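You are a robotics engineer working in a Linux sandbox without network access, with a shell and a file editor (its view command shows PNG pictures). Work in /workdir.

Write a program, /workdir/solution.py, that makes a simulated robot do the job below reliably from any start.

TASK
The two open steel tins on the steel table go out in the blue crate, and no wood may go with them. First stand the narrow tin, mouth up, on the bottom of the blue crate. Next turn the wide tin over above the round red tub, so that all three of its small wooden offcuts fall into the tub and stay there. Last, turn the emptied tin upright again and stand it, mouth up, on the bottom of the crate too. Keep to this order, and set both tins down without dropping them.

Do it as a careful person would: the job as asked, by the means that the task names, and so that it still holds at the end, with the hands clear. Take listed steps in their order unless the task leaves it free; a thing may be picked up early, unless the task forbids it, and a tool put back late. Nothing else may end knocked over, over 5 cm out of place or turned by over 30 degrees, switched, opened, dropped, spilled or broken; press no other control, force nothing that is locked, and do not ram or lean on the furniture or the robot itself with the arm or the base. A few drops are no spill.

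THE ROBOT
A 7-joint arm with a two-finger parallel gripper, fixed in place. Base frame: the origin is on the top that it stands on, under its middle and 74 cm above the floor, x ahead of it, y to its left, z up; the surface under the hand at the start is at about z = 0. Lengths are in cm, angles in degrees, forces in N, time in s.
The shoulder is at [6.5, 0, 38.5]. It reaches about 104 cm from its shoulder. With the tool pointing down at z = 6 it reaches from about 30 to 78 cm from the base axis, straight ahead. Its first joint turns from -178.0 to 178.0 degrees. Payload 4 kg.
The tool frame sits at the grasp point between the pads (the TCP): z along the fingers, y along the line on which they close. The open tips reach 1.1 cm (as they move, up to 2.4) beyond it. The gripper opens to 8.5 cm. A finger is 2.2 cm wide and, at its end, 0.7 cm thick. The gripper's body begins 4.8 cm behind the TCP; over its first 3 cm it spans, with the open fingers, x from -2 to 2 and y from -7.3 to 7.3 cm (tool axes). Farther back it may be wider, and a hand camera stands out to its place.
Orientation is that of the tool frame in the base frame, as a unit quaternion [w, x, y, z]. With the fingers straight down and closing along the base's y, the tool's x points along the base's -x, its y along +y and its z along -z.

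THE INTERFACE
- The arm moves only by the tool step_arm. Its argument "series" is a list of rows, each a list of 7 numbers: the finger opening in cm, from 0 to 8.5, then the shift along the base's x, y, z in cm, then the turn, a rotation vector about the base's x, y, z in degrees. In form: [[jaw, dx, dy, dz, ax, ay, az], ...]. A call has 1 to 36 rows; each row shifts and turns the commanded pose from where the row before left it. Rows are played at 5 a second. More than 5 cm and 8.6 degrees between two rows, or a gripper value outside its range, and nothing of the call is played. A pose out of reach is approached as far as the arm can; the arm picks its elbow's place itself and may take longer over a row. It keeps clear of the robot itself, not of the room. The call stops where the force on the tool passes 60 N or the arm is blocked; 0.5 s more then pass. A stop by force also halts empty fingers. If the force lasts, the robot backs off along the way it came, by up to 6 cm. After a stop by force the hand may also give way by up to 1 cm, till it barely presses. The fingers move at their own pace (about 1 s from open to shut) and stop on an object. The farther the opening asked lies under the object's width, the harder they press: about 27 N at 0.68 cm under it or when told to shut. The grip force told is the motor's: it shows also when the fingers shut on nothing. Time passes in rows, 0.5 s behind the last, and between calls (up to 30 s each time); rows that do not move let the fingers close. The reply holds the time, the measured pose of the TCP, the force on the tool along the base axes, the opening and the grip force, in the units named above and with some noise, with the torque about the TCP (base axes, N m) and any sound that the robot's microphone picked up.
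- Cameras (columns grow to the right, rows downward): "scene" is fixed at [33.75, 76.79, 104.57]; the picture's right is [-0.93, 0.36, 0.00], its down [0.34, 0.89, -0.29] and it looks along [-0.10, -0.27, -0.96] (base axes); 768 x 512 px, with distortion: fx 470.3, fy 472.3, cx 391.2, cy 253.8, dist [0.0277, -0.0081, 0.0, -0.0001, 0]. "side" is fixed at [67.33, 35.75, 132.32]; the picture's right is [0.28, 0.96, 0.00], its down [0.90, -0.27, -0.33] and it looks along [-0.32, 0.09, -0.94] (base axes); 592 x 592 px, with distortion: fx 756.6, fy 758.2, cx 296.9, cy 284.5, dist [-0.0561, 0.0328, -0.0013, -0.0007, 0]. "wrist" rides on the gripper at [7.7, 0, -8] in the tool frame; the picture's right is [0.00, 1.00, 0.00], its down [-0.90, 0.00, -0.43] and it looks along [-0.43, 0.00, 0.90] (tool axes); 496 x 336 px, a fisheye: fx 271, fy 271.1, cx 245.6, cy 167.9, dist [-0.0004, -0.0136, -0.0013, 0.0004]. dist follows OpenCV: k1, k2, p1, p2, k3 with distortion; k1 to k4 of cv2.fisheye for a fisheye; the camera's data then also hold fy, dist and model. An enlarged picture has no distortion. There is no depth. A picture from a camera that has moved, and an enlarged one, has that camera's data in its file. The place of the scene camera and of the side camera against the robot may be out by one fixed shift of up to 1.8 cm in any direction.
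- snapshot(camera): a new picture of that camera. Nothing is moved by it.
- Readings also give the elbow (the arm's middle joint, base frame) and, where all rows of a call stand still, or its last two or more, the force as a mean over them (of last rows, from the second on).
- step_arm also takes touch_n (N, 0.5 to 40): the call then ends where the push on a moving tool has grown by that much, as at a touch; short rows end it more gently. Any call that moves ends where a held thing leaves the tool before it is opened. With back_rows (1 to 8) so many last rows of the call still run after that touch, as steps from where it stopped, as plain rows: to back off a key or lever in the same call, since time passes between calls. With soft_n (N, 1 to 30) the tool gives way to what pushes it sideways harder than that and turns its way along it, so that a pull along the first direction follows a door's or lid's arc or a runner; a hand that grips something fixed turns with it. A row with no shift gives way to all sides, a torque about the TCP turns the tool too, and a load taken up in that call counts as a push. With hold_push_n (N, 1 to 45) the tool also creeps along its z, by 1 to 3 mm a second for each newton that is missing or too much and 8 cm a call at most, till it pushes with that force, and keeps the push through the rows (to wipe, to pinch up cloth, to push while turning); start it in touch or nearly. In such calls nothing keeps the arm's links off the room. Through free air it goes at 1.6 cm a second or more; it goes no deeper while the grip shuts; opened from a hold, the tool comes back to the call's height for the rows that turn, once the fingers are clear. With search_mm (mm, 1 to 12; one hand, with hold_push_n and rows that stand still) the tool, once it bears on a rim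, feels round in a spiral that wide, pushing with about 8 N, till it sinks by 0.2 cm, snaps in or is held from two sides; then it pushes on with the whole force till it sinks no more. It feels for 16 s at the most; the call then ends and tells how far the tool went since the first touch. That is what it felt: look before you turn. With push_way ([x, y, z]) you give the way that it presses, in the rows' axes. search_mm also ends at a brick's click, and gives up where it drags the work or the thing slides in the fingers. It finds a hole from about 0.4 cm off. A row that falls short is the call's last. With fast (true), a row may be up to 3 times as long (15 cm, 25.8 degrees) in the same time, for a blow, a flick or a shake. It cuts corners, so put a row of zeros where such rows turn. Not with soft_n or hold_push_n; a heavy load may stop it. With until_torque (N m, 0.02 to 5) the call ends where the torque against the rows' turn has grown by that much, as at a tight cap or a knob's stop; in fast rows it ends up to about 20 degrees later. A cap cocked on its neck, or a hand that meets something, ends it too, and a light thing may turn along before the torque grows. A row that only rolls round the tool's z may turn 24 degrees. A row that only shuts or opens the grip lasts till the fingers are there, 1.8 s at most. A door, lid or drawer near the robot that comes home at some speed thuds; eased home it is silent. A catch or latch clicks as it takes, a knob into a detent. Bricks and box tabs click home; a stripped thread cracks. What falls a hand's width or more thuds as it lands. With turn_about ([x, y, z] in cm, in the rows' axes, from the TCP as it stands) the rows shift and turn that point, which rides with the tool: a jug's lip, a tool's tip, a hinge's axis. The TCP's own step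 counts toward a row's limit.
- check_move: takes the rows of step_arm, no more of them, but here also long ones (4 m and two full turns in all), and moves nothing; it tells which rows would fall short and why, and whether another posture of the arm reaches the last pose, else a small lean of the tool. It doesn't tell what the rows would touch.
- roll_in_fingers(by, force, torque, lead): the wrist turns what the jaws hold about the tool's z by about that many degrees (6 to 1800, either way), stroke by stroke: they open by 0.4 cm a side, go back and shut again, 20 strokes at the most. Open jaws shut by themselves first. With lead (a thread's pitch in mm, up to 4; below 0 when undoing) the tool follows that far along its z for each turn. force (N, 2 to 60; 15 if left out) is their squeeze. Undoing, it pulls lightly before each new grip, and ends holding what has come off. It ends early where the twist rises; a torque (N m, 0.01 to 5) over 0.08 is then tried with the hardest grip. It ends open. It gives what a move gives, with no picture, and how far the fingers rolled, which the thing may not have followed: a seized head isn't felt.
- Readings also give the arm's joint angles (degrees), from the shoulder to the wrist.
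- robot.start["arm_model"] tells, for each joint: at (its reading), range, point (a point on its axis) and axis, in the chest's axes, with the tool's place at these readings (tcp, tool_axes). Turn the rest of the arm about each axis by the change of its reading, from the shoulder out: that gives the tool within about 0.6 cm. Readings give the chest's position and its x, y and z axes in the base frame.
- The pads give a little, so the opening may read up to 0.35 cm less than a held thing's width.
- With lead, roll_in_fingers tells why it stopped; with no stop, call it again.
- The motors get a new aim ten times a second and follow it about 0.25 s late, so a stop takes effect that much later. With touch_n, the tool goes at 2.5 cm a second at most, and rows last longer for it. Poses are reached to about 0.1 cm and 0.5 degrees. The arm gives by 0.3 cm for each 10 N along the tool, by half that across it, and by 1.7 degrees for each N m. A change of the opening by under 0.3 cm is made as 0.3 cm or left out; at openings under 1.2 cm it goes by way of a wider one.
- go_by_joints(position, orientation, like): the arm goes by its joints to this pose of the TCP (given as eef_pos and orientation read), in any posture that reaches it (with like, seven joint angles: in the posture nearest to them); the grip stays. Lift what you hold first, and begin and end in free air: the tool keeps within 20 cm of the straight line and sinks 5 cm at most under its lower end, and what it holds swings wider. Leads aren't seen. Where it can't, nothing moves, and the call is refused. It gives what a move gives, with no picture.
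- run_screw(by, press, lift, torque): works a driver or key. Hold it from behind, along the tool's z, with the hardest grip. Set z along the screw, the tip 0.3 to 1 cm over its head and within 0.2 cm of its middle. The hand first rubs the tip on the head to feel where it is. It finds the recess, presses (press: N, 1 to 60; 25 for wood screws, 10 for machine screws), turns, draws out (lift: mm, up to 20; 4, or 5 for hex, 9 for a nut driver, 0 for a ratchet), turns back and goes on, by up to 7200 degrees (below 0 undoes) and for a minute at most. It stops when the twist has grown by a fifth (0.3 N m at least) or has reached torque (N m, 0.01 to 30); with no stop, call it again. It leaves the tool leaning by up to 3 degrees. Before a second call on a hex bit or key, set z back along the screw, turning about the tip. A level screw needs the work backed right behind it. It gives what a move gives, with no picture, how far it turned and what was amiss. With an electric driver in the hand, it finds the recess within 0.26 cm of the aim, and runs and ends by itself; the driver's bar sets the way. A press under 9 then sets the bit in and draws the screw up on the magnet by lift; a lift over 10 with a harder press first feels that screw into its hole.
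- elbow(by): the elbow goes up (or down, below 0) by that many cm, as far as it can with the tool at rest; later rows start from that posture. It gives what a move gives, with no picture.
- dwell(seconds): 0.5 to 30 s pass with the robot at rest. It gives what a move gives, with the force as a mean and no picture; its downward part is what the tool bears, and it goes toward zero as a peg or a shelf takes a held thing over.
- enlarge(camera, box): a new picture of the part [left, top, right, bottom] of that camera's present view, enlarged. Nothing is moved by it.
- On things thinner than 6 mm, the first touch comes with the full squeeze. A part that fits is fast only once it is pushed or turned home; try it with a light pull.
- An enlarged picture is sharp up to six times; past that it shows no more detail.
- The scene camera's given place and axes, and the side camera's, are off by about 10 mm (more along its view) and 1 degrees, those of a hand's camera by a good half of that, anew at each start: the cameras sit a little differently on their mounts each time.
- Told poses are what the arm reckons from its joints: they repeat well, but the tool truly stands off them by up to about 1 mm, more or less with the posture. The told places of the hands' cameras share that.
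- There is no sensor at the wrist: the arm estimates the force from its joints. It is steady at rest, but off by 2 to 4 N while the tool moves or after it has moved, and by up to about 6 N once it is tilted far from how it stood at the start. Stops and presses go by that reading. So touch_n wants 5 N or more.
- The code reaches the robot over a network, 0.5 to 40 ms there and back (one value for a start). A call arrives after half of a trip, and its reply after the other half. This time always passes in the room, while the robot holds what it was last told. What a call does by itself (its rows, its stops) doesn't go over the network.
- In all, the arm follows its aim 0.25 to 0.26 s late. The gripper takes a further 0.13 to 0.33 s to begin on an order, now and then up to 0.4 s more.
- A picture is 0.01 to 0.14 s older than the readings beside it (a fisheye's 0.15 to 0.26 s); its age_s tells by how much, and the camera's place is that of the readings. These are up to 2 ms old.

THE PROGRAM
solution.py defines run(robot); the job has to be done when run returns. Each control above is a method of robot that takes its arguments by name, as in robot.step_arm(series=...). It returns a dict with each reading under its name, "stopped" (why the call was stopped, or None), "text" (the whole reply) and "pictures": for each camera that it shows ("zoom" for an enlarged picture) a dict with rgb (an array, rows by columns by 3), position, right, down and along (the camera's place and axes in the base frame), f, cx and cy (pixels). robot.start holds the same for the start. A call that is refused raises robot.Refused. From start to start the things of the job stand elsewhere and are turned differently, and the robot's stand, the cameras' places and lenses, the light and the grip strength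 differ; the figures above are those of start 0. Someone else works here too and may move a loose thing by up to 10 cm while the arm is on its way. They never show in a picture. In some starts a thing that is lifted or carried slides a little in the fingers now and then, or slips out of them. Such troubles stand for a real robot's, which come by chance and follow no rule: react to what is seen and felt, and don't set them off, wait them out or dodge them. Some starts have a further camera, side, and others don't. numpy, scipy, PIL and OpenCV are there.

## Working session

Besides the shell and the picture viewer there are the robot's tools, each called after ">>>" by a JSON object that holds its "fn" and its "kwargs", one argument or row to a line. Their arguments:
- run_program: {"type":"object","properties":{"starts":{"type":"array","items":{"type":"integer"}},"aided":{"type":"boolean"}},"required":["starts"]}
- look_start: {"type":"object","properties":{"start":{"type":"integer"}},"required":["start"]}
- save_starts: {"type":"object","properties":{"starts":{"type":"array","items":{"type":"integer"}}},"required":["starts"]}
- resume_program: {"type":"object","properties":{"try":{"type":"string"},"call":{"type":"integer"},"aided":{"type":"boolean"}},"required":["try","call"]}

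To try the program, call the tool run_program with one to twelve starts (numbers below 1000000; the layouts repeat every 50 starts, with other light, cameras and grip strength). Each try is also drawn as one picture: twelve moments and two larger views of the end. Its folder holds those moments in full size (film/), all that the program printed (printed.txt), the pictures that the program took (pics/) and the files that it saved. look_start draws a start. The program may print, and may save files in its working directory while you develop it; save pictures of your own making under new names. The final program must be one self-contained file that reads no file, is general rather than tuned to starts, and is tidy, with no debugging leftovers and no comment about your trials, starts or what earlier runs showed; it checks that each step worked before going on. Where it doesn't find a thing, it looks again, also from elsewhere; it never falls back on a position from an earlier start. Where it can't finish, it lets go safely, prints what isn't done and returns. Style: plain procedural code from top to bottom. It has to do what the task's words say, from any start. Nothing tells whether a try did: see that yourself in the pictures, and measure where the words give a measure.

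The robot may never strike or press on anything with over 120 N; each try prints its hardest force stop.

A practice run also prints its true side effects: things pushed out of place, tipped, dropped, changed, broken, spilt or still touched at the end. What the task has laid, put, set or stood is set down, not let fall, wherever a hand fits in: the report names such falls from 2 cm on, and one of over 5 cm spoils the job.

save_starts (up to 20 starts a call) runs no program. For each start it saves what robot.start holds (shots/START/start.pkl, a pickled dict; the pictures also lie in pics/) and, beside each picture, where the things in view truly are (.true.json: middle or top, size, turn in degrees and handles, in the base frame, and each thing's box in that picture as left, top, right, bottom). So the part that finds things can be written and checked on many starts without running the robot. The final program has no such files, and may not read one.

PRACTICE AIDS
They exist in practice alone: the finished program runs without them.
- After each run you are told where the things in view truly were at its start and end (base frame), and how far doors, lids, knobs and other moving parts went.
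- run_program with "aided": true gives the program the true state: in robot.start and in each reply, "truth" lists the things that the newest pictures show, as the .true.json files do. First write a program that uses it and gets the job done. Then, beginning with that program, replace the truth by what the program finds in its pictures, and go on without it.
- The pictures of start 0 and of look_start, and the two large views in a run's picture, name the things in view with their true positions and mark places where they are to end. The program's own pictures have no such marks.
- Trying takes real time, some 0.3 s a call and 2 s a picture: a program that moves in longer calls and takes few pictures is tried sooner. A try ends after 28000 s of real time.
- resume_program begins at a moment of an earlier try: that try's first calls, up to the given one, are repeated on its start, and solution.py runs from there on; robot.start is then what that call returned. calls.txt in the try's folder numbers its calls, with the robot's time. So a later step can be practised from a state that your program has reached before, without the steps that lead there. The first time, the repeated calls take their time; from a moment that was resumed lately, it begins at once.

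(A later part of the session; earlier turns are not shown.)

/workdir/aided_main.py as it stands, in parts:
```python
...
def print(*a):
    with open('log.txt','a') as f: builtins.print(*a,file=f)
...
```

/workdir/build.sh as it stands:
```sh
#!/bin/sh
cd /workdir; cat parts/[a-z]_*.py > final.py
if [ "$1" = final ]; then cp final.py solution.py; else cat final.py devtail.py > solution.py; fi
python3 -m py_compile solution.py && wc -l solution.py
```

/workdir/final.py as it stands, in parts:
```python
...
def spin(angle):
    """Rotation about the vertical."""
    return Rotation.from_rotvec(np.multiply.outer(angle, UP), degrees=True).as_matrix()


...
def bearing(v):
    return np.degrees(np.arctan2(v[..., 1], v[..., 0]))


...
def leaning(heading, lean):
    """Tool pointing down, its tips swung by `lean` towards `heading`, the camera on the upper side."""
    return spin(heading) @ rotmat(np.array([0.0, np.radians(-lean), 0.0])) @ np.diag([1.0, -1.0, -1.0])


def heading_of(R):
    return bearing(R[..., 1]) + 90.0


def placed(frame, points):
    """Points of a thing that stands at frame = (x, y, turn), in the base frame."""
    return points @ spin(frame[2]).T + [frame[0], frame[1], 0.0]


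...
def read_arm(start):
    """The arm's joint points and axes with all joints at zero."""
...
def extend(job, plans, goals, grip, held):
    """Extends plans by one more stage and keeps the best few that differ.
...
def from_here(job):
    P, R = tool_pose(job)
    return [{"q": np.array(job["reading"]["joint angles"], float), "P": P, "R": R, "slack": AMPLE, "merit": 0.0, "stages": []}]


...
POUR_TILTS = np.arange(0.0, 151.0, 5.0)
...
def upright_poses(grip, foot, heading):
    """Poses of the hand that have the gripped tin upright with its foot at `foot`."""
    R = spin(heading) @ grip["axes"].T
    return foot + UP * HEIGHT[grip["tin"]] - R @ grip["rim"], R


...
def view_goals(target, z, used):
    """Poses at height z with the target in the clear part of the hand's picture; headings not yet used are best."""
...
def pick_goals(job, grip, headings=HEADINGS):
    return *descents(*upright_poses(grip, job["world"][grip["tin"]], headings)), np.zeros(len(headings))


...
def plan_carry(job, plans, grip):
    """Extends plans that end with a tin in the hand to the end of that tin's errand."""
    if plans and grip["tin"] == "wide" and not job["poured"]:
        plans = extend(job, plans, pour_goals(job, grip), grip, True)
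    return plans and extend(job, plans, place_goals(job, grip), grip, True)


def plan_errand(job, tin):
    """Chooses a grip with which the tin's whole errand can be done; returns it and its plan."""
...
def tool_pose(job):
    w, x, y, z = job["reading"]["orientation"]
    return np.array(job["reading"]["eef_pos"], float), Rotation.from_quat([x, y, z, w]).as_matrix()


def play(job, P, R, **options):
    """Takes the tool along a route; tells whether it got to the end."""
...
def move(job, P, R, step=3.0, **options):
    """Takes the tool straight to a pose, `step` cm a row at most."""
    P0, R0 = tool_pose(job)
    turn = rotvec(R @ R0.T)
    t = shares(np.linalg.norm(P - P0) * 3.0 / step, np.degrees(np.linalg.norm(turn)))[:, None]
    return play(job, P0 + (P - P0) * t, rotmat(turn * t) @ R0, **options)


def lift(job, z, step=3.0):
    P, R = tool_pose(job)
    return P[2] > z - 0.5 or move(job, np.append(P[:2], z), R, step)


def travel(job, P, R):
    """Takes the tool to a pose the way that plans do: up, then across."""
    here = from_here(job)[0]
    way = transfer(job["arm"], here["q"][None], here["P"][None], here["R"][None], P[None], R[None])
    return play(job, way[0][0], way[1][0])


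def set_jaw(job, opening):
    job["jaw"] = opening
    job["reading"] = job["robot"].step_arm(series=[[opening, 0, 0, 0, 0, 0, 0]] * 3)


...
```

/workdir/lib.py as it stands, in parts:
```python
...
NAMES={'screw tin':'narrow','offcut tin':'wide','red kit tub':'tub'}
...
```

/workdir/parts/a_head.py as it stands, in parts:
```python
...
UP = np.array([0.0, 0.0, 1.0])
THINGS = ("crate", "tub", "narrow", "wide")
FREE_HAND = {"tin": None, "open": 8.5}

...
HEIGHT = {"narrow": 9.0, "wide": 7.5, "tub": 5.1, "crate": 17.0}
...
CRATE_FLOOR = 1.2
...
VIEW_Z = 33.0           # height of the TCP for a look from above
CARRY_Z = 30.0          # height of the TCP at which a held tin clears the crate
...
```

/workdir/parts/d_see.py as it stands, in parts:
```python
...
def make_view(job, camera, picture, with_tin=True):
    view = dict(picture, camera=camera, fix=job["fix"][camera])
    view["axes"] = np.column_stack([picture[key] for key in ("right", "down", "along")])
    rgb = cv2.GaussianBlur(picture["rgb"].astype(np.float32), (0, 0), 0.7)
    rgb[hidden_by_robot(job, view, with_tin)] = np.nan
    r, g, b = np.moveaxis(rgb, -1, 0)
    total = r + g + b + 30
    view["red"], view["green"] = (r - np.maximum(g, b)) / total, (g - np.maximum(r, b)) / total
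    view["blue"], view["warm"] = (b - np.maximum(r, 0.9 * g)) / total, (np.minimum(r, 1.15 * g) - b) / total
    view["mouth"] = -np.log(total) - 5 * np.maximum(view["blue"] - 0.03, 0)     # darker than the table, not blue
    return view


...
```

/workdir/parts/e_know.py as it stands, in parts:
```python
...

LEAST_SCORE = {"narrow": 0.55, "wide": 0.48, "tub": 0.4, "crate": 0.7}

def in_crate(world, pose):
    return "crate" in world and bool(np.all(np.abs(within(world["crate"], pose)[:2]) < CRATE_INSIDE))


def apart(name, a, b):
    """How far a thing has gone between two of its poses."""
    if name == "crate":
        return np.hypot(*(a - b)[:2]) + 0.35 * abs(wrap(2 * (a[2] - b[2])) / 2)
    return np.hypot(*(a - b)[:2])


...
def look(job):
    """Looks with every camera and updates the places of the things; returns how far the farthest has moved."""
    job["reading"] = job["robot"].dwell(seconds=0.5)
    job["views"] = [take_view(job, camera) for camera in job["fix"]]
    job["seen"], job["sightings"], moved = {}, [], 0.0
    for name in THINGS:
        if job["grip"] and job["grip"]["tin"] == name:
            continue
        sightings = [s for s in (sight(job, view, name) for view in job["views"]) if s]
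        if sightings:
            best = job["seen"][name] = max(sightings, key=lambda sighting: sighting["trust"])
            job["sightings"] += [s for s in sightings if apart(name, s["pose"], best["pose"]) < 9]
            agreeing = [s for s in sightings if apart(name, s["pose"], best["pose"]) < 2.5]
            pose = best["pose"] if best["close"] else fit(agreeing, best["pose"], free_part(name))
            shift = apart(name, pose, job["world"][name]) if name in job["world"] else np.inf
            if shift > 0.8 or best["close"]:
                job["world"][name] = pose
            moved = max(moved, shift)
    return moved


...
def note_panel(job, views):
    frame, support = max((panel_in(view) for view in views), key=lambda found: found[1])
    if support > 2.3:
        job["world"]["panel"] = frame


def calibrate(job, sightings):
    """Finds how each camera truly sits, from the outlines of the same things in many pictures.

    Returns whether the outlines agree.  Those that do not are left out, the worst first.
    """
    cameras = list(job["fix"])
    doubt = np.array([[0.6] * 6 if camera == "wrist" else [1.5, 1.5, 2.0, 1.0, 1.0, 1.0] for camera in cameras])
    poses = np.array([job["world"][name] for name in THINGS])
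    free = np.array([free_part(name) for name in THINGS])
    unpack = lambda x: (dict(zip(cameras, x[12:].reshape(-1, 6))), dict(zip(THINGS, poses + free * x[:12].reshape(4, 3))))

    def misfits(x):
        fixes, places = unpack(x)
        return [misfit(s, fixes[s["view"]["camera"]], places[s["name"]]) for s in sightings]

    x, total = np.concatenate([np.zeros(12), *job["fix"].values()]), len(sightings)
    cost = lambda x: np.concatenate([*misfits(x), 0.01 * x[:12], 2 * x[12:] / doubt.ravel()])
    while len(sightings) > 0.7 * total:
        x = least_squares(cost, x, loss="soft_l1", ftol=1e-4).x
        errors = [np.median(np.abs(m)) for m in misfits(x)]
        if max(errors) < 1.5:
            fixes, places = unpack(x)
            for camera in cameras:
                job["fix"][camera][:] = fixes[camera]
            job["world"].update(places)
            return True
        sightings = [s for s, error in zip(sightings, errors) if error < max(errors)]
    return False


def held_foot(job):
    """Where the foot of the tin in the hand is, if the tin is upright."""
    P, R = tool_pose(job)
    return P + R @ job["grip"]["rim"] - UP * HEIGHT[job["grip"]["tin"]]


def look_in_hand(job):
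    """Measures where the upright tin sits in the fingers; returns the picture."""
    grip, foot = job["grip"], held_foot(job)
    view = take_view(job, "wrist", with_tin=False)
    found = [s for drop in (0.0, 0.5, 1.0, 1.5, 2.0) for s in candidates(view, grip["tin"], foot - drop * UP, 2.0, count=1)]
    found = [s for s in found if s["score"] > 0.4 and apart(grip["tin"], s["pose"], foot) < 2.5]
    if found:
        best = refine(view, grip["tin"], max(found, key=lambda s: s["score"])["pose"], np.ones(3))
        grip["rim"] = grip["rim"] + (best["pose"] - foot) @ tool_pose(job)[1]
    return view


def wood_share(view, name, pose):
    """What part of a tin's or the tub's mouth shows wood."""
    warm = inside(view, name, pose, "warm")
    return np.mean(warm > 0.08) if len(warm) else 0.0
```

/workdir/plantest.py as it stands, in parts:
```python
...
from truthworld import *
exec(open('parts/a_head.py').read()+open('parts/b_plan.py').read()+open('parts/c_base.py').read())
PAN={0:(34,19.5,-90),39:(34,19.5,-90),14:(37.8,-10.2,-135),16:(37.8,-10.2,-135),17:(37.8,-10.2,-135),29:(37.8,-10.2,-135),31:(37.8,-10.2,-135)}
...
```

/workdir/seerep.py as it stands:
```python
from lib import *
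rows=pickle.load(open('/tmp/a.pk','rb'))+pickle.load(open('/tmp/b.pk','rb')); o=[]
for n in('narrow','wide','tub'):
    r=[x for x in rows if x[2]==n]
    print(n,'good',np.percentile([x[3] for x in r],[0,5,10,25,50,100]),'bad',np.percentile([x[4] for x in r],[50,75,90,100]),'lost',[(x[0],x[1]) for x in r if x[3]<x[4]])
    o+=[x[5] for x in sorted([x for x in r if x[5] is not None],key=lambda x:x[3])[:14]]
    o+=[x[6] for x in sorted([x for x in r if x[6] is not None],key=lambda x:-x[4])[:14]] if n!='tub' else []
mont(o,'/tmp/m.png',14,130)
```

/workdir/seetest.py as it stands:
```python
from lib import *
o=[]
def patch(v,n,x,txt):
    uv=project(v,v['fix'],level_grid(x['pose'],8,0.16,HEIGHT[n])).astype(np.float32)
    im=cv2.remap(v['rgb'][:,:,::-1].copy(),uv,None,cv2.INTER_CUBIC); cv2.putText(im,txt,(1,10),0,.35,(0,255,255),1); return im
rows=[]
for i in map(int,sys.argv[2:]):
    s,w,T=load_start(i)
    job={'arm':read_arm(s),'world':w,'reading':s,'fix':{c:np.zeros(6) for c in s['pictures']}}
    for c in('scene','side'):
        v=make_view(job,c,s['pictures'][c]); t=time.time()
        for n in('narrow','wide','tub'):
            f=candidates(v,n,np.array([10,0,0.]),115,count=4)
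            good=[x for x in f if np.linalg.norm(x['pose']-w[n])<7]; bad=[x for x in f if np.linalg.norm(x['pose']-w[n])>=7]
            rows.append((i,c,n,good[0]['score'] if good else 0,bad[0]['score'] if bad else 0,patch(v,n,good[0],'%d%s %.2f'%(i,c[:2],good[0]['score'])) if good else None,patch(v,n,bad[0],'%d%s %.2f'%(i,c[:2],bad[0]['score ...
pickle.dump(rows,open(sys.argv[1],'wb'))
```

```bash
cd /workdir && sed -i 's/- 5 \* np.maximum(view\["blue"\] - 0.03, 0) /- 12 * np.maximum(view["blue"], 0) /' parts/d_see.py && sed -i 's/"narrow": 0.55, "wide": 0.48/"narrow": 0.5, "wide": 0.45/' parts/e_know.py && cat > parts/f_act.py <<'EOF'

# ---------------------------------------------------------------- getting a view

def unwind(job):
    """Brings the arm into its plain posture, with the empty hand high ahead of it."""
    lift(job, VIEW_Z + 7)
    heading = float(bearing(tool_pose(job)[0] - job["arm"]["shoulder"]))
    x, y, z, w = Rotation.from_matrix(leaning(heading, 15.0)).as_quat().tolist()
    for reach, height in ((40, 45), (30, 50), (50, 45), (25, 60)):
        position = placed([*job["arm"]["shoulder"][:2], heading], np.array([reach, 0, height])).tolist()
        try:
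            job["reading"] = job["robot"].go_by_joints(position=position, orientation=[w, x, y, z], like=[heading, 15, 0, 100, 0, 50, 0])
            return
        except job["robot"].Refused:
            continue


def view_from_above(job, target, z=VIEW_Z, used=()):
    """Takes the empty hand to where its camera sees a point, and looks."""
    job["jaw"] = FREE_HAND["open"]
    plans = extend(job, from_here(job), view_goals(target, z, used), FREE_HAND, False)
    if not plans:
        unwind(job)
        plans = extend(job, from_here(job), view_goals(target, max(z, VIEW_Z), used), FREE_HAND, False)
    if plans:
        travel(job, plans[0]["P"], plans[0]["R"])
    look(job)


def top_of(job, name):
    return np.append(job["world"][name][:2], HEIGHT[name])


def search(job, names):
    """Looks over the whole work area, from one place after another, till the named things are found."""
    scene = job["robot"].start["pictures"]["scene"]
    middle = np.subtract(scene["position"], np.multiply(scene["along"], scene["position"][2] / scene["along"][2]))
    for turn, scale in ((0, 1.0), (-25, 0.8), (25, 0.8), (-20, 1.3), (20, 1.3), (0, 0.6)):
        if any(name not in job["world"] for name in names):
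            view_from_above(job, scale * spin(turn) @ middle, VIEW_Z + 10)
    missing = [name for name in names if name not in job["world"]]
    if missing:
        raise RuntimeError("found no upright " + " and no ".join(NAMES[name] for name in missing))


def find(job, name):
    """Gets a fresh sight of a thing: from here, from above its last place, or else anywhere."""
    lift(job, CARRY_Z)
    look(job)
    for z in (VIEW_Z, VIEW_Z - 5):
        if name not in job["seen"] and name in job["world"]:
            view_from_above(job, top_of(job, name), z, [heading_of(tool_pose(job)[1])])
    if name not in job["seen"]:
        job["world"].pop(name, None)
        search(job, [name])


def survey(job):
    """Finds all things, looks at them from several sides and calibrates the cameras on them."""
    look(job)
    note_panel(job, job["views"])
    search(job, THINGS)
    for _ in range(3):
        sightings, views = list(job["sightings"]), list(job["views"])
        for name, z in (("crate", VIEW_Z), ("tub", VIEW_Z), ("tub", 15.0), ("wide", VIEW_Z), ("narrow", VIEW_Z)):
            view_from_above(job, top_of(job, name), z, [heading_of(tool_pose(job)[1])] if name == "tub" else [])
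            views += job["views"]
            for new in job["sightings"]:
                sightings = with_sighting(sightings, new)
        if calibrate(job, sightings):
            break
    note_panel(job, views)


# ---------------------------------------------------------------- handling a tin

def holding(job):
    """Whether the fingers still stand on the tin; if not, they open."""
    grip = job["grip"]
    if abs(job["reading"]["opening"] - grip["width"]) < 0.55:
        return True
    job["world"][grip["tin"]] = held_foot(job) * [1, 1, 0]
    job["grip"] = None
    set_jaw(job, grip["open"])
    return False


def pick(job, tin):
    """Takes a tin up.  The hand stays empty where something has been moved or the grip fails."""
    job["reading"] = job["robot"].elbow(by=20)
    choice = plan_errand(job, tin)
    if not choice:
        unwind(job)
        choice = plan_errand(job, tin)
    if not choice:
        raise RuntimeError("the arm has no way to take the %s and do its errand" % NAMES[tin])
    grip, plan = choice
    heading = heading_of(plan["stages"][0][1][0])
    job["jaw"] = grip["open"]
    P, R = upright_poses(grip, job["world"][tin], heading)
    if not travel(job, np.append(P[:2], CARRY_Z), R) or look(job) > 1.5:
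        return
    P, R = upright_poses(grip, job["world"][tin], heading)
    if not move(job, P + 6.5 * UP, R) or look(job) > 1.5 or tin not in job["seen"]:
        return
    P, R = upright_poses(grip, job["world"][tin], heading)
    if not (move(job, P + 6 * UP, R) and move(job, P, R, step=0.4, touch_n=8)):
        return
    set_jaw(job, 0.0)
    job["grip"] = grip
    if holding(job):
        lift(job, P[2] + 4, step=1.0)
        if holding(job):
            look_in_hand(job)


def set_down(job, z):
    """Lowers the tin till it stands on a surface at height z, and lets go.  Tells whether it got there."""
    grip, (P, R) = job["grip"], tool_pose(job)
    P = P - UP * (held_foot(job)[2] - z)
    if not move(job, P + 2.5 * UP, R, step=0.5, touch_n=12):
        return False
    for force in (6, 9, 12):
        move(job, P - 0.8 * UP, R, step=0.15, touch_n=force)
        if not holding(job):
            return False
        if held_foot(job)[2] < z + 0.6:
            job["world"][grip["tin"]] = np.append(held_foot(job)[:2], z)
            job["grip"] = None
            set_jaw(job, grip["open"])
            lift(job, P[2] + 5, step=1.0)
            return True
    return False


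def put_back(job):
    """Stands the tin in the hand where it was taken from."""
    grip = job["grip"]
    plans = extend(job, from_here(job), pick_goals(job, grip), grip, True)
    if plans and travel(job, *(part[0] for part in plans[0]["stages"][0])):
        set_down(job, job["world"][grip["tin"]][2])


def approach(job):
    """Carries the tin to the start of its next stage and returns that stage; None where things have changed."""
    plans = plan_carry(job, from_here(job), job["grip"])
    if not plans:
        return put_back(job)
    P, R = plans[0]["stages"][0]
    arrived = travel(job, P[0], R[0])
    if not holding(job):
        return None
    rim = job["grip"]["rim"]
    moved = look(job)
    look_in_hand(job)
    return (P, R) if arrived and max(moved, np.linalg.norm(job["grip"]["rim"] - rim)) < 1.0 else None


def pour(job):
    """Turns the wide tin over above the tub and upright again, and sees whether it is empty."""
    stage = approach(job)
    if not stage:
        return
    P, R = stage
    tub, half, full = job["world"]["tub"], np.searchsorted(POUR_TILTS, 70), len(POUR_TILTS)
    going = play(job, P[:half], R[:half])
    if going:
        look(job)
        going = apart("tub", job["world"]["tub"], tub) < 1.2 and play(job, P[half:full], R[half:full])
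    if not holding(job):
        return
    job["reading"] = job["robot"].dwell(seconds=1.0)
    back = full + np.argmin(np.linalg.norm(R[full:] - tool_pose(job)[1], axis=(1, 2)))
    play(job, P[back:], R[back:])
    if holding(job):
        view = look_in_hand(job)
        job["poured"] = wood_share(view, "wide", held_foot(job)) < 0.05


def place(job):
    """Stands the tin on the crate's bottom."""
    if approach(job):
        set_down(job, CRATE_FLOOR)
        lift(job, CARRY_Z)


def deliver(job, tin):
    """Does a tin's errand step by step, until the tin is seen standing in the crate."""
    for _ in range(25):
        if not (job["grip"] and holding(job)):
            find(job, tin)
            if in_crate(job["world"], job["world"][tin]) and (tin == "narrow" or job["poured"]):
                return
            pick(job, tin)
        elif tin == "wide" and not job["poured"]:
            pour(job)
        else:
            place(job)
    raise RuntimeError("the %s did not get into the crate" % NAMES[tin])


def check_result(job):
    """Looks into the tub and the crate once more."""
    view_from_above(job, top_of(job, "tub"), 20.0)
    view_from_above(job, top_of(job, "crate"))


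def run(robot):
    job = {"robot": robot, "reading": robot.start, "arm": read_arm(robot.start), "jaw": FREE_HAND["open"],
           "fix": {camera: np.zeros(6) for camera in robot.start["pictures"]},
           "world": {}, "seen": {}, "grip": None, "poured": False}
    try:
        survey(job)
        deliver(job, "narrow")
        deliver(job, "wide")
        check_result(job)
        print("Done.")
    except (RuntimeError, robot.Refused) as reason:
        print("Not done:", reason)
EOF
python3 - <<'EOF'
s=open('parts/a_head.py').read()
s=s.replace('''THINGS = ("crate", "tub", "narrow", "wide")
''','''NAMES = {"crate": "blue crate", "tub": "red tub", "narrow": "narrow tin", "wide": "wide tin"}
THINGS = tuple(NAMES)
''')
open('parts/a_head.py','w').write(s)
s=open('parts/e_know.py').read()
s=s.replace('''def calibrate(''','''def with_sighting(sightings, new):
    """Adds a sighting to those kept for calibration.  Where the thing has been moved, its older ones go."""
    camera = new["view"]["camera"]
    before = [s for s in sightings if s["name"] == new["name"] and s["view"]["camera"] == camera]
    if before and apart(new["name"], before[-1]["pose"], new["pose"]) > (4.0 if camera == "wrist" else 1.5):
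        return [s for s in sightings if s["name"] != new["name"]] + [new]
    if before and camera != "wrist":
        return [s for s in sightings if s is not before[-1]] + [max(new, before[-1], key=lambda s: s["trust"])]
    return sightings + [new]


def calibrate(''')
s=s.replace('''    grip, foot = job["grip"], held_foot(job)
    view =''','''    job["reading"] = job["robot"].dwell(seconds=0.5)
    grip, foot = job["grip"], held_foot(job)
    view =''')
open('parts/e_know.py','w').write(s)
s=open('lib.py').read().replace('NAMES','TN'); open('lib.py','w').write(s)
s=open('seetest.py').read().replace("'reading':s,","'reading':s,'grip':None,"); open('seetest.py','w').write(s)
EOF
./build.sh; export OMP_NUM_THREADS=1 OPENBLAS_NUM_THREADS=1; python3 seetest.py /tmp/a.pk $(seq 0 19) & python3 seetest.py /tmp/b.pk $(seq 20 39); wait; python3 seerep.py
```

```text
1134 solution.py
narrow good [0.6  0.68 0.72 0.76 0.79 0.87] bad [0.41 0.43 0.45 0.52] lost []
wide good [0.47 0.62 0.63 0.67 0.73 0.84] bad [0.45 0.51 0.55 0.62] lost [(9, 'side')]
tub good [0.24 0.53 0.62 0.71 0.8  0.88] bad [0.   0.   0.22 0.24] lost []
```

>>> {"fn": "run_program", "kwargs": {
  "starts": [10,67,68,69,70,71]
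}}

```text
start 10: the program ran to its end; ended at 183 s after 134 calls; force stops 0; side effects: none; picture: runs/014_start10/film.png
truly, at the start (base frame, cm): screw tin middle [70.2, 46.8, 4.5], turned 47.0 degrees; good crate top [44.0, 42.0, 1.2], turned 0.0 degrees; offcut tin middle [86.6, 23.8, 3.8], turned -171.0 degrees; red kit tub middle [44.8, 1.5, 2.5], turned 117.0 degrees; beech offcut middle [86.8, 26.0, 1.1], turned -171.0 degrees; beech offcut middle [86.6, 23.8, 1.1], turned -171.0 degrees; beech offcut middle [86.4, 21.6, 1.1], turned -171.0 degrees
truly, at the end (base frame, cm): screw tin middle [32.7, 48.4, 5.7], turned 75.0 degrees; good crate top [44.0, 42.0, 1.2], turned 0.0 degrees; offcut tin middle [45.8, 47.1, 5.0], turned -87.0 degrees; red kit tub middle [44.8, 1.2, 2.5], turned 116.0 degrees; beech offcut middle [46.3, 0.6, 1.3], turned 164.0 degrees; beech offcut middle [42.1, 3.5, 1.3], turned -129.0 degrees; beech offcut middle [42.5, -0.1, 1.3], turned -30.0 degrees; blue crate middle [44.0, 42.0, 8.5], turned 0.0 degrees; short beech rail middle [16.1, 31.8, 0.9], turned 88.0 degrees
truly, parts that move: lane A step key slides from 0 (shut) to 5 (open) mm: -0 at the start, -0 to -0 on the way, -0 at the end; main switch turns from 0 (shut) to 90 (open) degrees: 90 at the start, 90 to 90 on the way, 90 at the end; lane B step key slides from 0 (shut) to 5 (open) mm: -0 at the start, -0 to -0 on the way, -0 at the end; lane C step key slides from 0 (shut) to 5 (open) mm: -0 at the start, -0 to -0 on the way, -0 at the end; mode switch turns from 0 (shut) to 60 (open) degrees: 0 at the start, 0 to 0 on the way, 0 at the end; walking beam slides from 0 (shut) to 67 (open) mm: 0 at the start, 0 to 0 on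 the way, 0 at the end; beam lift slides from 0 (shut) to 61 (open) mm: -0 at the start, -0 to -0 on the way, -0 at the end; lane D step key slides from 0 (shut) to 5 (open) mm: -0 at the start, -0 to -0 on the way, -0 at the end
Done.

start 67: the program ran to its end; ended at 174 s after 132 calls; force stops 0; side effects: none; picture: runs/014_start67/film.png
truly, at the start (base frame, cm): screw tin middle [64.5, -9.9, 4.5], turned -114.0 degrees; good crate top [83.4, 24.1, 1.2], turned -135.0 degrees; offcut tin middle [45.0, 15.1, 3.8], turned -162.0 degrees; red kit tub middle [41.6, 38.7, 2.5], turned 133.0 degrees; beech offcut middle [44.9, 17.2, 1.1], turned -162.0 degrees; beech offcut middle [45.0, 15.1, 1.1], turned -162.0 degrees; beech offcut middle [45.2, 12.9, 1.1], turned -162.0 degrees
truly, at the end (base frame, cm): screw tin middle [81.2, 17.0, 5.7], turned -55.0 degrees; good crate top [83.4, 24.1, 1.2], turned -135.0 degrees; offcut tin middle [86.9, 35.1, 5.0], turned -61.0 degrees; red kit tub middle [41.6, 38.8, 2.5], turned 133.0 degrees; beech offcut middle [39.7, 41.7, 2.6], turned -99.0 degrees; beech offcut middle [41.6, 40.9, 2.4], turned -40.0 degrees; beech offcut middle [39.9, 36.7, 1.3], turned 161.0 degrees; blue crate middle [83.4, 24.1, 8.5], turned -135.0 degrees
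truly, parts that move: lane A step key slides from 0 (shut) to 5 (open) mm: -0 at the start, -0 to -0 on the way, -0 at the end; lane B step key slides from 0 (shut) to 5 (open) mm: -0 at the start, -0 to -0 on the way, -0 at the end; main switch turns from 0 (shut) to 90 (open) degrees: 90 at the start, 90 to 90 on the way, 90 at the end; lane C step key slides from 0 (shut) to 5 (open) mm: -0 at the start, -0 to -0 on the way, -0 at the end; mode switch turns from 0 (shut) to 60 (open) degrees: 0 at the start, 0 to 0 on the way, 0 at the end; lane D step key slides from 0 (shut) to 5 (open) mm: -0 at the start, -0 to -0 on the way, -0 at the end; beam lift slides from 0 (shut) to 61 (open) mm: -0 at the start, -0 to -0 on the way, -0 at the end; walking beam slides from 0 (shut) to 67 (open) mm: 0 at the start, 0 to 0 on the way, 0 at the end
Done.

start 68: the program ran to its end; ended at 169 s after 132 calls; force stops 0; side effects: none; picture: runs/014_start68/film.png
truly, at the start (base frame, cm): screw tin middle [78.9, 37.8, 4.5], turned -6.0 degrees; good crate top [46.5, 31.8, 1.2], turned 56.0 degrees; offcut tin middle [78.4, 20.5, 3.8], turned 127.0 degrees; red kit tub middle [69.0, -4.3, 2.5], turned 54.0 degrees; beech offcut middle [80.4, 21.4, 1.1], turned 127.0 degrees; beech offcut middle [78.4, 20.5, 1.1], turned 127.0 degrees; beech offcut middle [76.4, 19.6, 1.1], turned 127.0 degrees; blue crate middle [46.5, 31.8, 8.5], turned 56.0 degrees
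truly, at the end (base frame, cm): screw tin middle [35.0, 25.7, 5.7], turned 127.0 degrees; good crate top [46.5, 31.8, 1.2], turned 56.0 degrees; offcut tin middle [49.6, 38.5, 5.0], turned 175.0 degrees; red kit tub middle [68.7, -4.9, 2.5], turned 53.0 degrees; beech offcut middle [66.8, -7.7, 1.1], turned -32.0 degrees; beech offcut middle [70.0, -2.9, 1.1], turned 142.0 degrees; beech offcut middle [70.9, -6.6, 1.1], turned -154.0 degrees; blue crate middle [46.5, 31.8, 8.5], turned 56.0 degrees
truly, parts that move: lane A step key slides from 0 (shut) to 5 (open) mm: -0 at the start, -0 to -0 on the way, -0 at the end; lane B step key slides from 0 (shut) to 5 (open) mm: -0 at the start, -0 to -0 on the way, -0 at the end; main switch turns from 0 (shut) to 90 (open) degrees: 90 at the start, 90 to 90 on the way, 90 at the end; lane C step key slides from 0 (shut) to 5 (open) mm: -0 at the start, -0 to -0 on the way, -0 at the end; mode switch turns from 0 (shut) to 60 (open) degrees: 0 at the start, 0 to 0 on the way, 0 at the end; lane D step key slides from 0 (shut) to 5 (open) mm: -0 at the start, -0 to -0 on the way, -0 at the end
Done.

start 69: the program ran to its end; ended at 176 s after 134 calls; force stops 0; side effects: none; picture: runs/014_start69/film.png
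truly, at the start (base frame, cm): screw tin middle [67.8, 38.6, 4.5], turned 87.0 degrees; good crate top [42.0, 26.1, 1.2], turned -75.0 degrees; offcut tin middle [71.7, 28.2, 3.8], turned 84.0 degrees; red kit tub middle [74.1, -1.9, 2.5], turned 96.0 degrees; beech offcut middle [73.7, 27.5, 1.1], turned 84.0 degrees; beech offcut middle [71.7, 28.2, 1.1], turned 84.0 degrees; beech offcut middle [69.7, 28.9, 1.1], turned 84.0 degrees; blue crate middle [42.0, 26.1, 8.5], turned -75.0 degrees
truly, at the end (base frame, cm): screw tin middle [43.4, 34.9, 5.7], turned 87.0 degrees; good crate top [42.0, 26.1, 1.2], turned -75.0 degrees; offcut tin middle [39.8, 20.5, 5.0], turned -49.0 degrees; red kit tub middle [73.6, -2.0, 2.5], turned 95.0 degrees; beech offcut middle [74.2, -2.2, 1.3], turned -85.0 degrees; beech offcut middle [76.5, -0.3, 1.1], turned -59.0 degrees; beech offcut middle [71.8, 0.0, 1.1], turned -95.0 degrees; blue crate middle [42.0, 26.1, 8.5], turned -75.0 degrees; short beech rail middle [16.1, 31.8, 0.9], turned 88.0 degrees
truly, parts that move: lane A step key slides from 0 (shut) to 5 (open) mm: -0 at the start, -0 to -0 on the way, -0 at the end; main switch turns from 0 (shut) to 90 (open) degrees: 90 at the start, 90 to 90 on the way, 90 at the end; lane B step key slides from 0 (shut) to 5 (open) mm: -0 at the start, -0 to -0 on the way, -0 at the end; lane C step key slides from 0 (shut) to 5 (open) mm: -0 at the start, -0 to -0 on the way, -0 at the end
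Done.

start 70: the program ran to its end; ended at 172 s after 139 calls; force stops 0; side effects: none; picture: runs/014_start70/film.png
truly, at the start (base frame, cm): screw tin middle [72.0, 44.0, 4.5], turned -176.0 degrees; good crate top [44.2, 32.8, 1.2], turned 65.0 degrees; offcut tin middle [83.4, 26.6, 3.8], turned -102.0 degrees; red kit tub middle [61.8, -2.0, 2.5], turned -125.0 degrees; beech offcut middle [81.4, 27.5, 1.1], turned -102.0 degrees; beech offcut middle [83.4, 26.6, 1.1], turned -102.0 degrees; beech offcut middle [85.4, 25.7, 1.1], turned -102.0 degrees
truly, at the end (base frame, cm): screw tin middle [43.5, 46.4, 5.7], turned -161.0 degrees; good crate top [44.2, 32.8, 1.2], turned 65.0 degrees; offcut tin middle [48.4, 34.7, 5.0], turned -56.0 degrees; red kit tub middle [61.4, -3.1, 2.5], turned -126.0 degrees; beech offcut middle [58.4, -2.9, 1.1], turned 92.0 degrees; beech offcut middle [64.3, -5.2, 1.9], turned -127.0 degrees; beech offcut middle [63.7, -2.0, 1.3], turned 164.0 degrees; blue crate middle [44.2, 32.8, 8.5], turned 65.0 degrees; short beech rail middle [16.1, 31.8, 0.9], turned 88.0 degrees
truly, parts that move: lane A step key slides from 0 (shut) to 5 (open) mm: -0 at the start, -0 to -0 on the way, -0 at the end; lane B step key slides from 0 (shut) to 5 (open) mm: -0 at the start, -0 to -0 on the way, -0 at the end; main switch turns from 0 (shut) to 90 (open) degrees: 90 at the start, 90 to 90 on the way, 90 at the end; lane C step key slides from 0 (shut) to 5 (open) mm: -0 at the start, -0 to -0 on the way, -0 at the end; mode switch turns from 0 (shut) to 60 (open) degrees: 0 at the start, 0 to 0 on the way, 0 at the end; beam lift slides from 0 (shut) to 61 (open) mm: -0 at the start, -0 to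 -0 on the way, -0 at the end; lane D step key slides from 0 (shut) to 5 (open) mm: -0 at the start, -0 to -0 on the way, -0 at the end
Done.

start 71: the program ran to its end; ended at 176 s after 139 calls; force stops 0; side effects: none; picture: runs/014_start71/film.png
truly, at the start (base frame, cm): screw tin middle [69.9, 54.6, 4.5], turned -86.0 degrees; good crate top [32.5, 26.1, 1.2], turned -97.0 degrees; offcut tin middle [76.1, 38.3, 3.8], turned -157.0 degrees; red kit tub middle [66.2, -0.4, 2.5], turned 10.0 degrees; beech offcut middle [75.7, 40.4, 1.1], turned -157.0 degrees; beech offcut middle [76.1, 38.3, 1.1], turned -157.0 degrees; beech offcut middle [76.5, 36.2, 1.1], turned -157.0 degrees; blue crate middle [32.5, 26.1, 8.5], turned -97.0 degrees
truly, at the end (base frame, cm): screw tin middle [31.3, 37.5, 5.7], turned -50.0 degrees; good crate top [32.5, 26.1, 1.2], turned -97.0 degrees; offcut tin middle [35.6, 25.6, 5.0], turned -111.0 degrees; red kit tub middle [66.1, -0.6, 2.5], turned 10.0 degrees; beech offcut middle [67.5, 0.3, 1.1], turned -136.0 degrees; beech offcut middle [65.0, -4.0, 2.4], turned 134.0 degrees; beech offcut middle [68.7, -1.1, 1.3], turned 50.0 degrees; blue crate middle [32.5, 26.1, 8.5], turned -97.0 degrees; short beech rail middle [11.1, 31.8, 0.9], turned 88.0 degrees
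truly, parts that move: lane A step key slides from 0 (shut) to 5 (open) mm: -0 at the start, -0 to -0 on the way, -0 at the end; main switch turns from 0 (shut) to 90 (open) degrees: 90 at the start, 90 to 90 on the way, 90 at the end; lane B step key slides from 0 (shut) to 5 (open) mm: -0 at the start, -0 to -0 on the way, -0 at the end; lane C step key slides from 0 (shut) to 5 (open) mm: -0 at the start, -0 to -0 on the way, -0 at the end; mode switch turns from 0 (shut) to 60 (open) degrees: 0 at the start, 0 to 0 on the way, 0 at the end; walking beam slides from 0 (shut) to 67 (open) mm: 0 at the start, 0 to 0 on the way, 0 at the end
Done.
```

```bash
cd /workdir; grep -h -E 'plan_errand|calib' runs/014_start*/log.txt | cut -c1-60 | paste - - - | cut -c1-170; grep -E 'STOP|unwind|go_by' runs/014*/log.txt | grep -v 'changed by as much' | cut -c1-200; sed -n '/pick wide/,$p' runs/014_start70/log.txt | cut -c1-170
```

```text
  calibrate 0.4s True n21 {'scene': [1.2, 0.5, -0.6, 0.6, -0	  plan_errand 0.2s lean 45 open 2.4 slack 1.9	  plan_errand 0.8s lean 40 open 3.3 slack 2.1
  calibrate 0.3s True n18 {'scene': [-2.1, 0.2, -0.6, 0.4, 0	  plan_errand 0.1s lean 15 open 8.5 slack 2.1	  plan_errand 0.9s lean 40 open 3.3 slack 2.1
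  calibrate 0.4s True n23 {'scene': [3.4, 1.7, -0.6, 0.2, -1	  plan_errand 0.5s lean 25 open 2.4 slack 2.9	  plan_errand 0.7s lean 40 open 3.3 slack 2.1
  calibrate 0.4s True n25 {'scene': [-0.1, 1.8, 0.1, 1.2, 0.	  plan_errand 0.1s lean 15 open 8.5 slack 3.0	  plan_errand 1.1s lean 34 open 3.3 slack 2.1
  calibrate 0.4s True n20 {'scene': [2.1, -0.7, 0.0, -0.7, -	  plan_errand 0.2s lean 35 open 2.4 slack 2.4	  plan_errand 0.8s lean 40 open 3.3 slack 2.1
  calibrate 0.2s True n18 {'scene': [0.9, -0.0, -0.2, -0.3, 	  plan_errand 0.1s lean 35 open 8.5 slack 3.0	  plan_errand 0.8s lean 40 open 3.3 slack 2.1
runs/014_start10/log.txt:  unwind
runs/014_start10/log.txt:   >6 go_by t15 n0 [45.8 -3.8 45. ] [-6  2  0 99  0 65  0] F [-1 -1  0] o 8.53  
runs/014_start69/log.txt:  unwind
runs/014_start69/log.txt:   >129 go_by t170 n0 [45.9  2.  45. ] [ 6  1  4 99  0 64  0] F [2 0 3] o 8.48  
 pick wide
  >72 elbow t85 n0 [46.4 45.7 30. ] [ 21  34 -23  94 -23  31  64] F [ 0 -1  0] o 2.35  
  plan_errand 0.8s lean 40 open 3.3 slack 2.1
  >73 step_ t90 n15 [79.5 29.4 30. ] [ 10  51  -8  60 -26  38  51] F [-2  0  2] o 3.24  
  look 0.6s moved 0.2 | cr si 1.00/1.0 [44.6, 33.1, 65.3] | tu sc 0.86/1.0 [61.8, -1.9, 0.0] | na si 0.74/1.0 [43.4, 46.3, 1.2] | wi si 0.77/0.7 [83.4, 26.6, 0.0]
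  >78 step_ t94 n6 [79.4 29.3 13.9] [  6  64 -16  66 -27  20  62] F [0 0 1] o 3.24  
  look 0.7s moved 0.3 | cr si 1.00/1.0 [44.6, 33.1, 65.3] | tu sc 0.86/0.8 [61.8, -1.9, 0.0] | na si 0.73/1.0 [43.4, 46.3, 1.2] | wi wr 0.87/0.7 [83.4, 26.6, 0.0]
  >83 step_ t96 n1 [79.4 29.4 13.5] [  6  65 -17  66 -27  20  62] F [-1 -1  1] o 3.24  
  >84 step_ t100 n16 [79.3 29.4  7.4] [  4  72 -20  65 -26  15  66] F [ 0 -1  0] o 3.24  
  >85 step_ t101 n3 [79.4 29.4  7.5] [  5  72 -20  65 -26  15  66] F [ 2 -1  2] o 0.73  
  >86 step_ t103 n4 [79.3 29.5 11.4] [  5  67 -18  65 -26  18  63] F [ 0  0 -1] o 0.68  
  look_in_hand 0.1s [ 0.41 -4.49 -0.18] wood 0.00
 pour
  >89 step_ t108 n16 [55.7  0.6 17. ] [-50  53 -42 109 -19  22 101] F [0 0 0] o 0.68  
  look 0.5s moved 0.2 | cr sc 1.00/1.0 [44.6, 33.1, 65.3] | tu sc 0.82/0.6 [61.8, -1.9, 0.0] | na si 0.74/1.0 [43.4, 46.3, 1.2]
  look_in_hand 0.1s [ 0.45 -4.49 -0.14] wood 0.00
  >96 step_ t114 n14 [62.2  3.5 18.2] [-42  57 -30 100 -56  35  41] F [ 0 -2  1] o 0.68  
  look 0.5s moved 0.3 | cr sc 1.00/1.0 [44.6, 33.1, 65.3] | tu sc 0.80/0.6 [61.8, -1.9, 0.0] | na si 0.74/1.0 [43.4, 46.3, 1.2]
  >101 step_ t120 n18 [64.7 -6.5 19.9] [-51  97 -32  64 -65  91 -16] F [ 0 -2  3] o 0.68  
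  >103 step_ t128 n30 [55.8  0.7 18. ] [-50  52 -42 108 -20  24 101] F [0 0 1] o 0.68  
  look_in_hand 0.1s [ 0.47 -4.48 -0.19] wood 0.00
 place
  >106 step_ t133 n17 [43.1 32.4 30.1] [-16  37 -50 107 -18  34  85] F [0 0 0] o 0.68  
  look 0.4s moved 1.2 | cr si 1.00/0.9 [44.6, 33.1, 65.3] | tu sc 0.84/1.0 [61.3, -3.0, 0.0] | na wr 0.75/0.7 [43.5, 46.5, 1.2]
  look_in_hand 0.1s [ 0.51 -4.4  -0.04] wood 0.00
 place
  >113 step_ t137 n2 [43.9 33.7 30. ] [-13  38 -49 105 -17  35  84] F [ 0 -1  0] o 0.68  
  look 0.5s moved 0.1 | cr si 1.00/0.9 [44.6, 33.1, 65.3] | tu sc 0.85/1.0 [61.3, -3.0, 0.0] | na wr 0.70/0.6 [43.5, 46.5, 1.2]
  look_in_hand 0.1s [ 0.75 -4.76 -0.21] wood 0.00
  set_down
   >120 step_ t144 n19 [43.9 33.7 20.6] [-11  49 -46 110 -16  21  90] F [0 0 1] o 0.68  
   >121 step_ t148 n19 [43.9 33.8 11.4] [ -9  62 -44 110 -12  11  94] F [ 0 -1  2] o 0.68  
   >122 step_ t153 n22 [44.  33.8  8.8] [ -9  66 -43 110 -10   8  95] F [0 0 3] o 0.73 STOP stopped in row 21: the force on the tool changed by as much as was asked; the 
   >123 step_ t154 n3 [43.9 33.8  8.8] [ -9  66 -43 110 -10   8  95] F [0 0 3] o 3.32  
   >124 step_ t156 n6 [43.9 33.7 13.9] [-10  58 -44 110 -11  13  92] F [-2 -2  1] o 3.32  
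  >125 step_ t158 n6 [43.9 33.7 30.1] [-13  38 -49 105 -17  34  83] F [0 0 0] o 3.32  
 find wide
  look 0.7s moved 0.3 | cr si 1.00/0.9 [44.6, 33.1, 65.3] | tu sc 0.85/1.0 [61.3, -3.0, 0.0] | na wr 0.79/1.0 [43.5, 46.6, 1.2] | wi si 0.77/1.0 [48.6, 35.0, 1.2]
 check_result
  >130 step_ t164 n17 [57.7 -7.  19.9] [-26  39 -15  96  -7  39  68] F [ 0 -1  0] o 8.53  
  look 0.6s moved 0.3 | cr sc 1.00/1.0 [44.6, 33.1, 65.3] | tu wr 0.89/1.0 [61.4, -3.1, 0.0] | na si 0.72/1.0 [43.5, 46.6, 1.2] | wi si 0.77/1.0 [48.6, 35.0, 1.2]
  >135 step_ t170 n19 [45.1 27.9 33. ] [  5  26 -31  93   0  56  63] F [ 0 -1  1] o 8.53  
  look 0.7s moved 0.3 | cr sc 1.00/0.8 [44.6, 33.1, 65.3] | tu sc 0.84/1.0 [61.4, -3.1, 0.0] | na wr 0.81/0.6 [43.4, 46.7, 1.2] | wi wr 0.66/1.0 [48.3, 34.8, 1.2]
```

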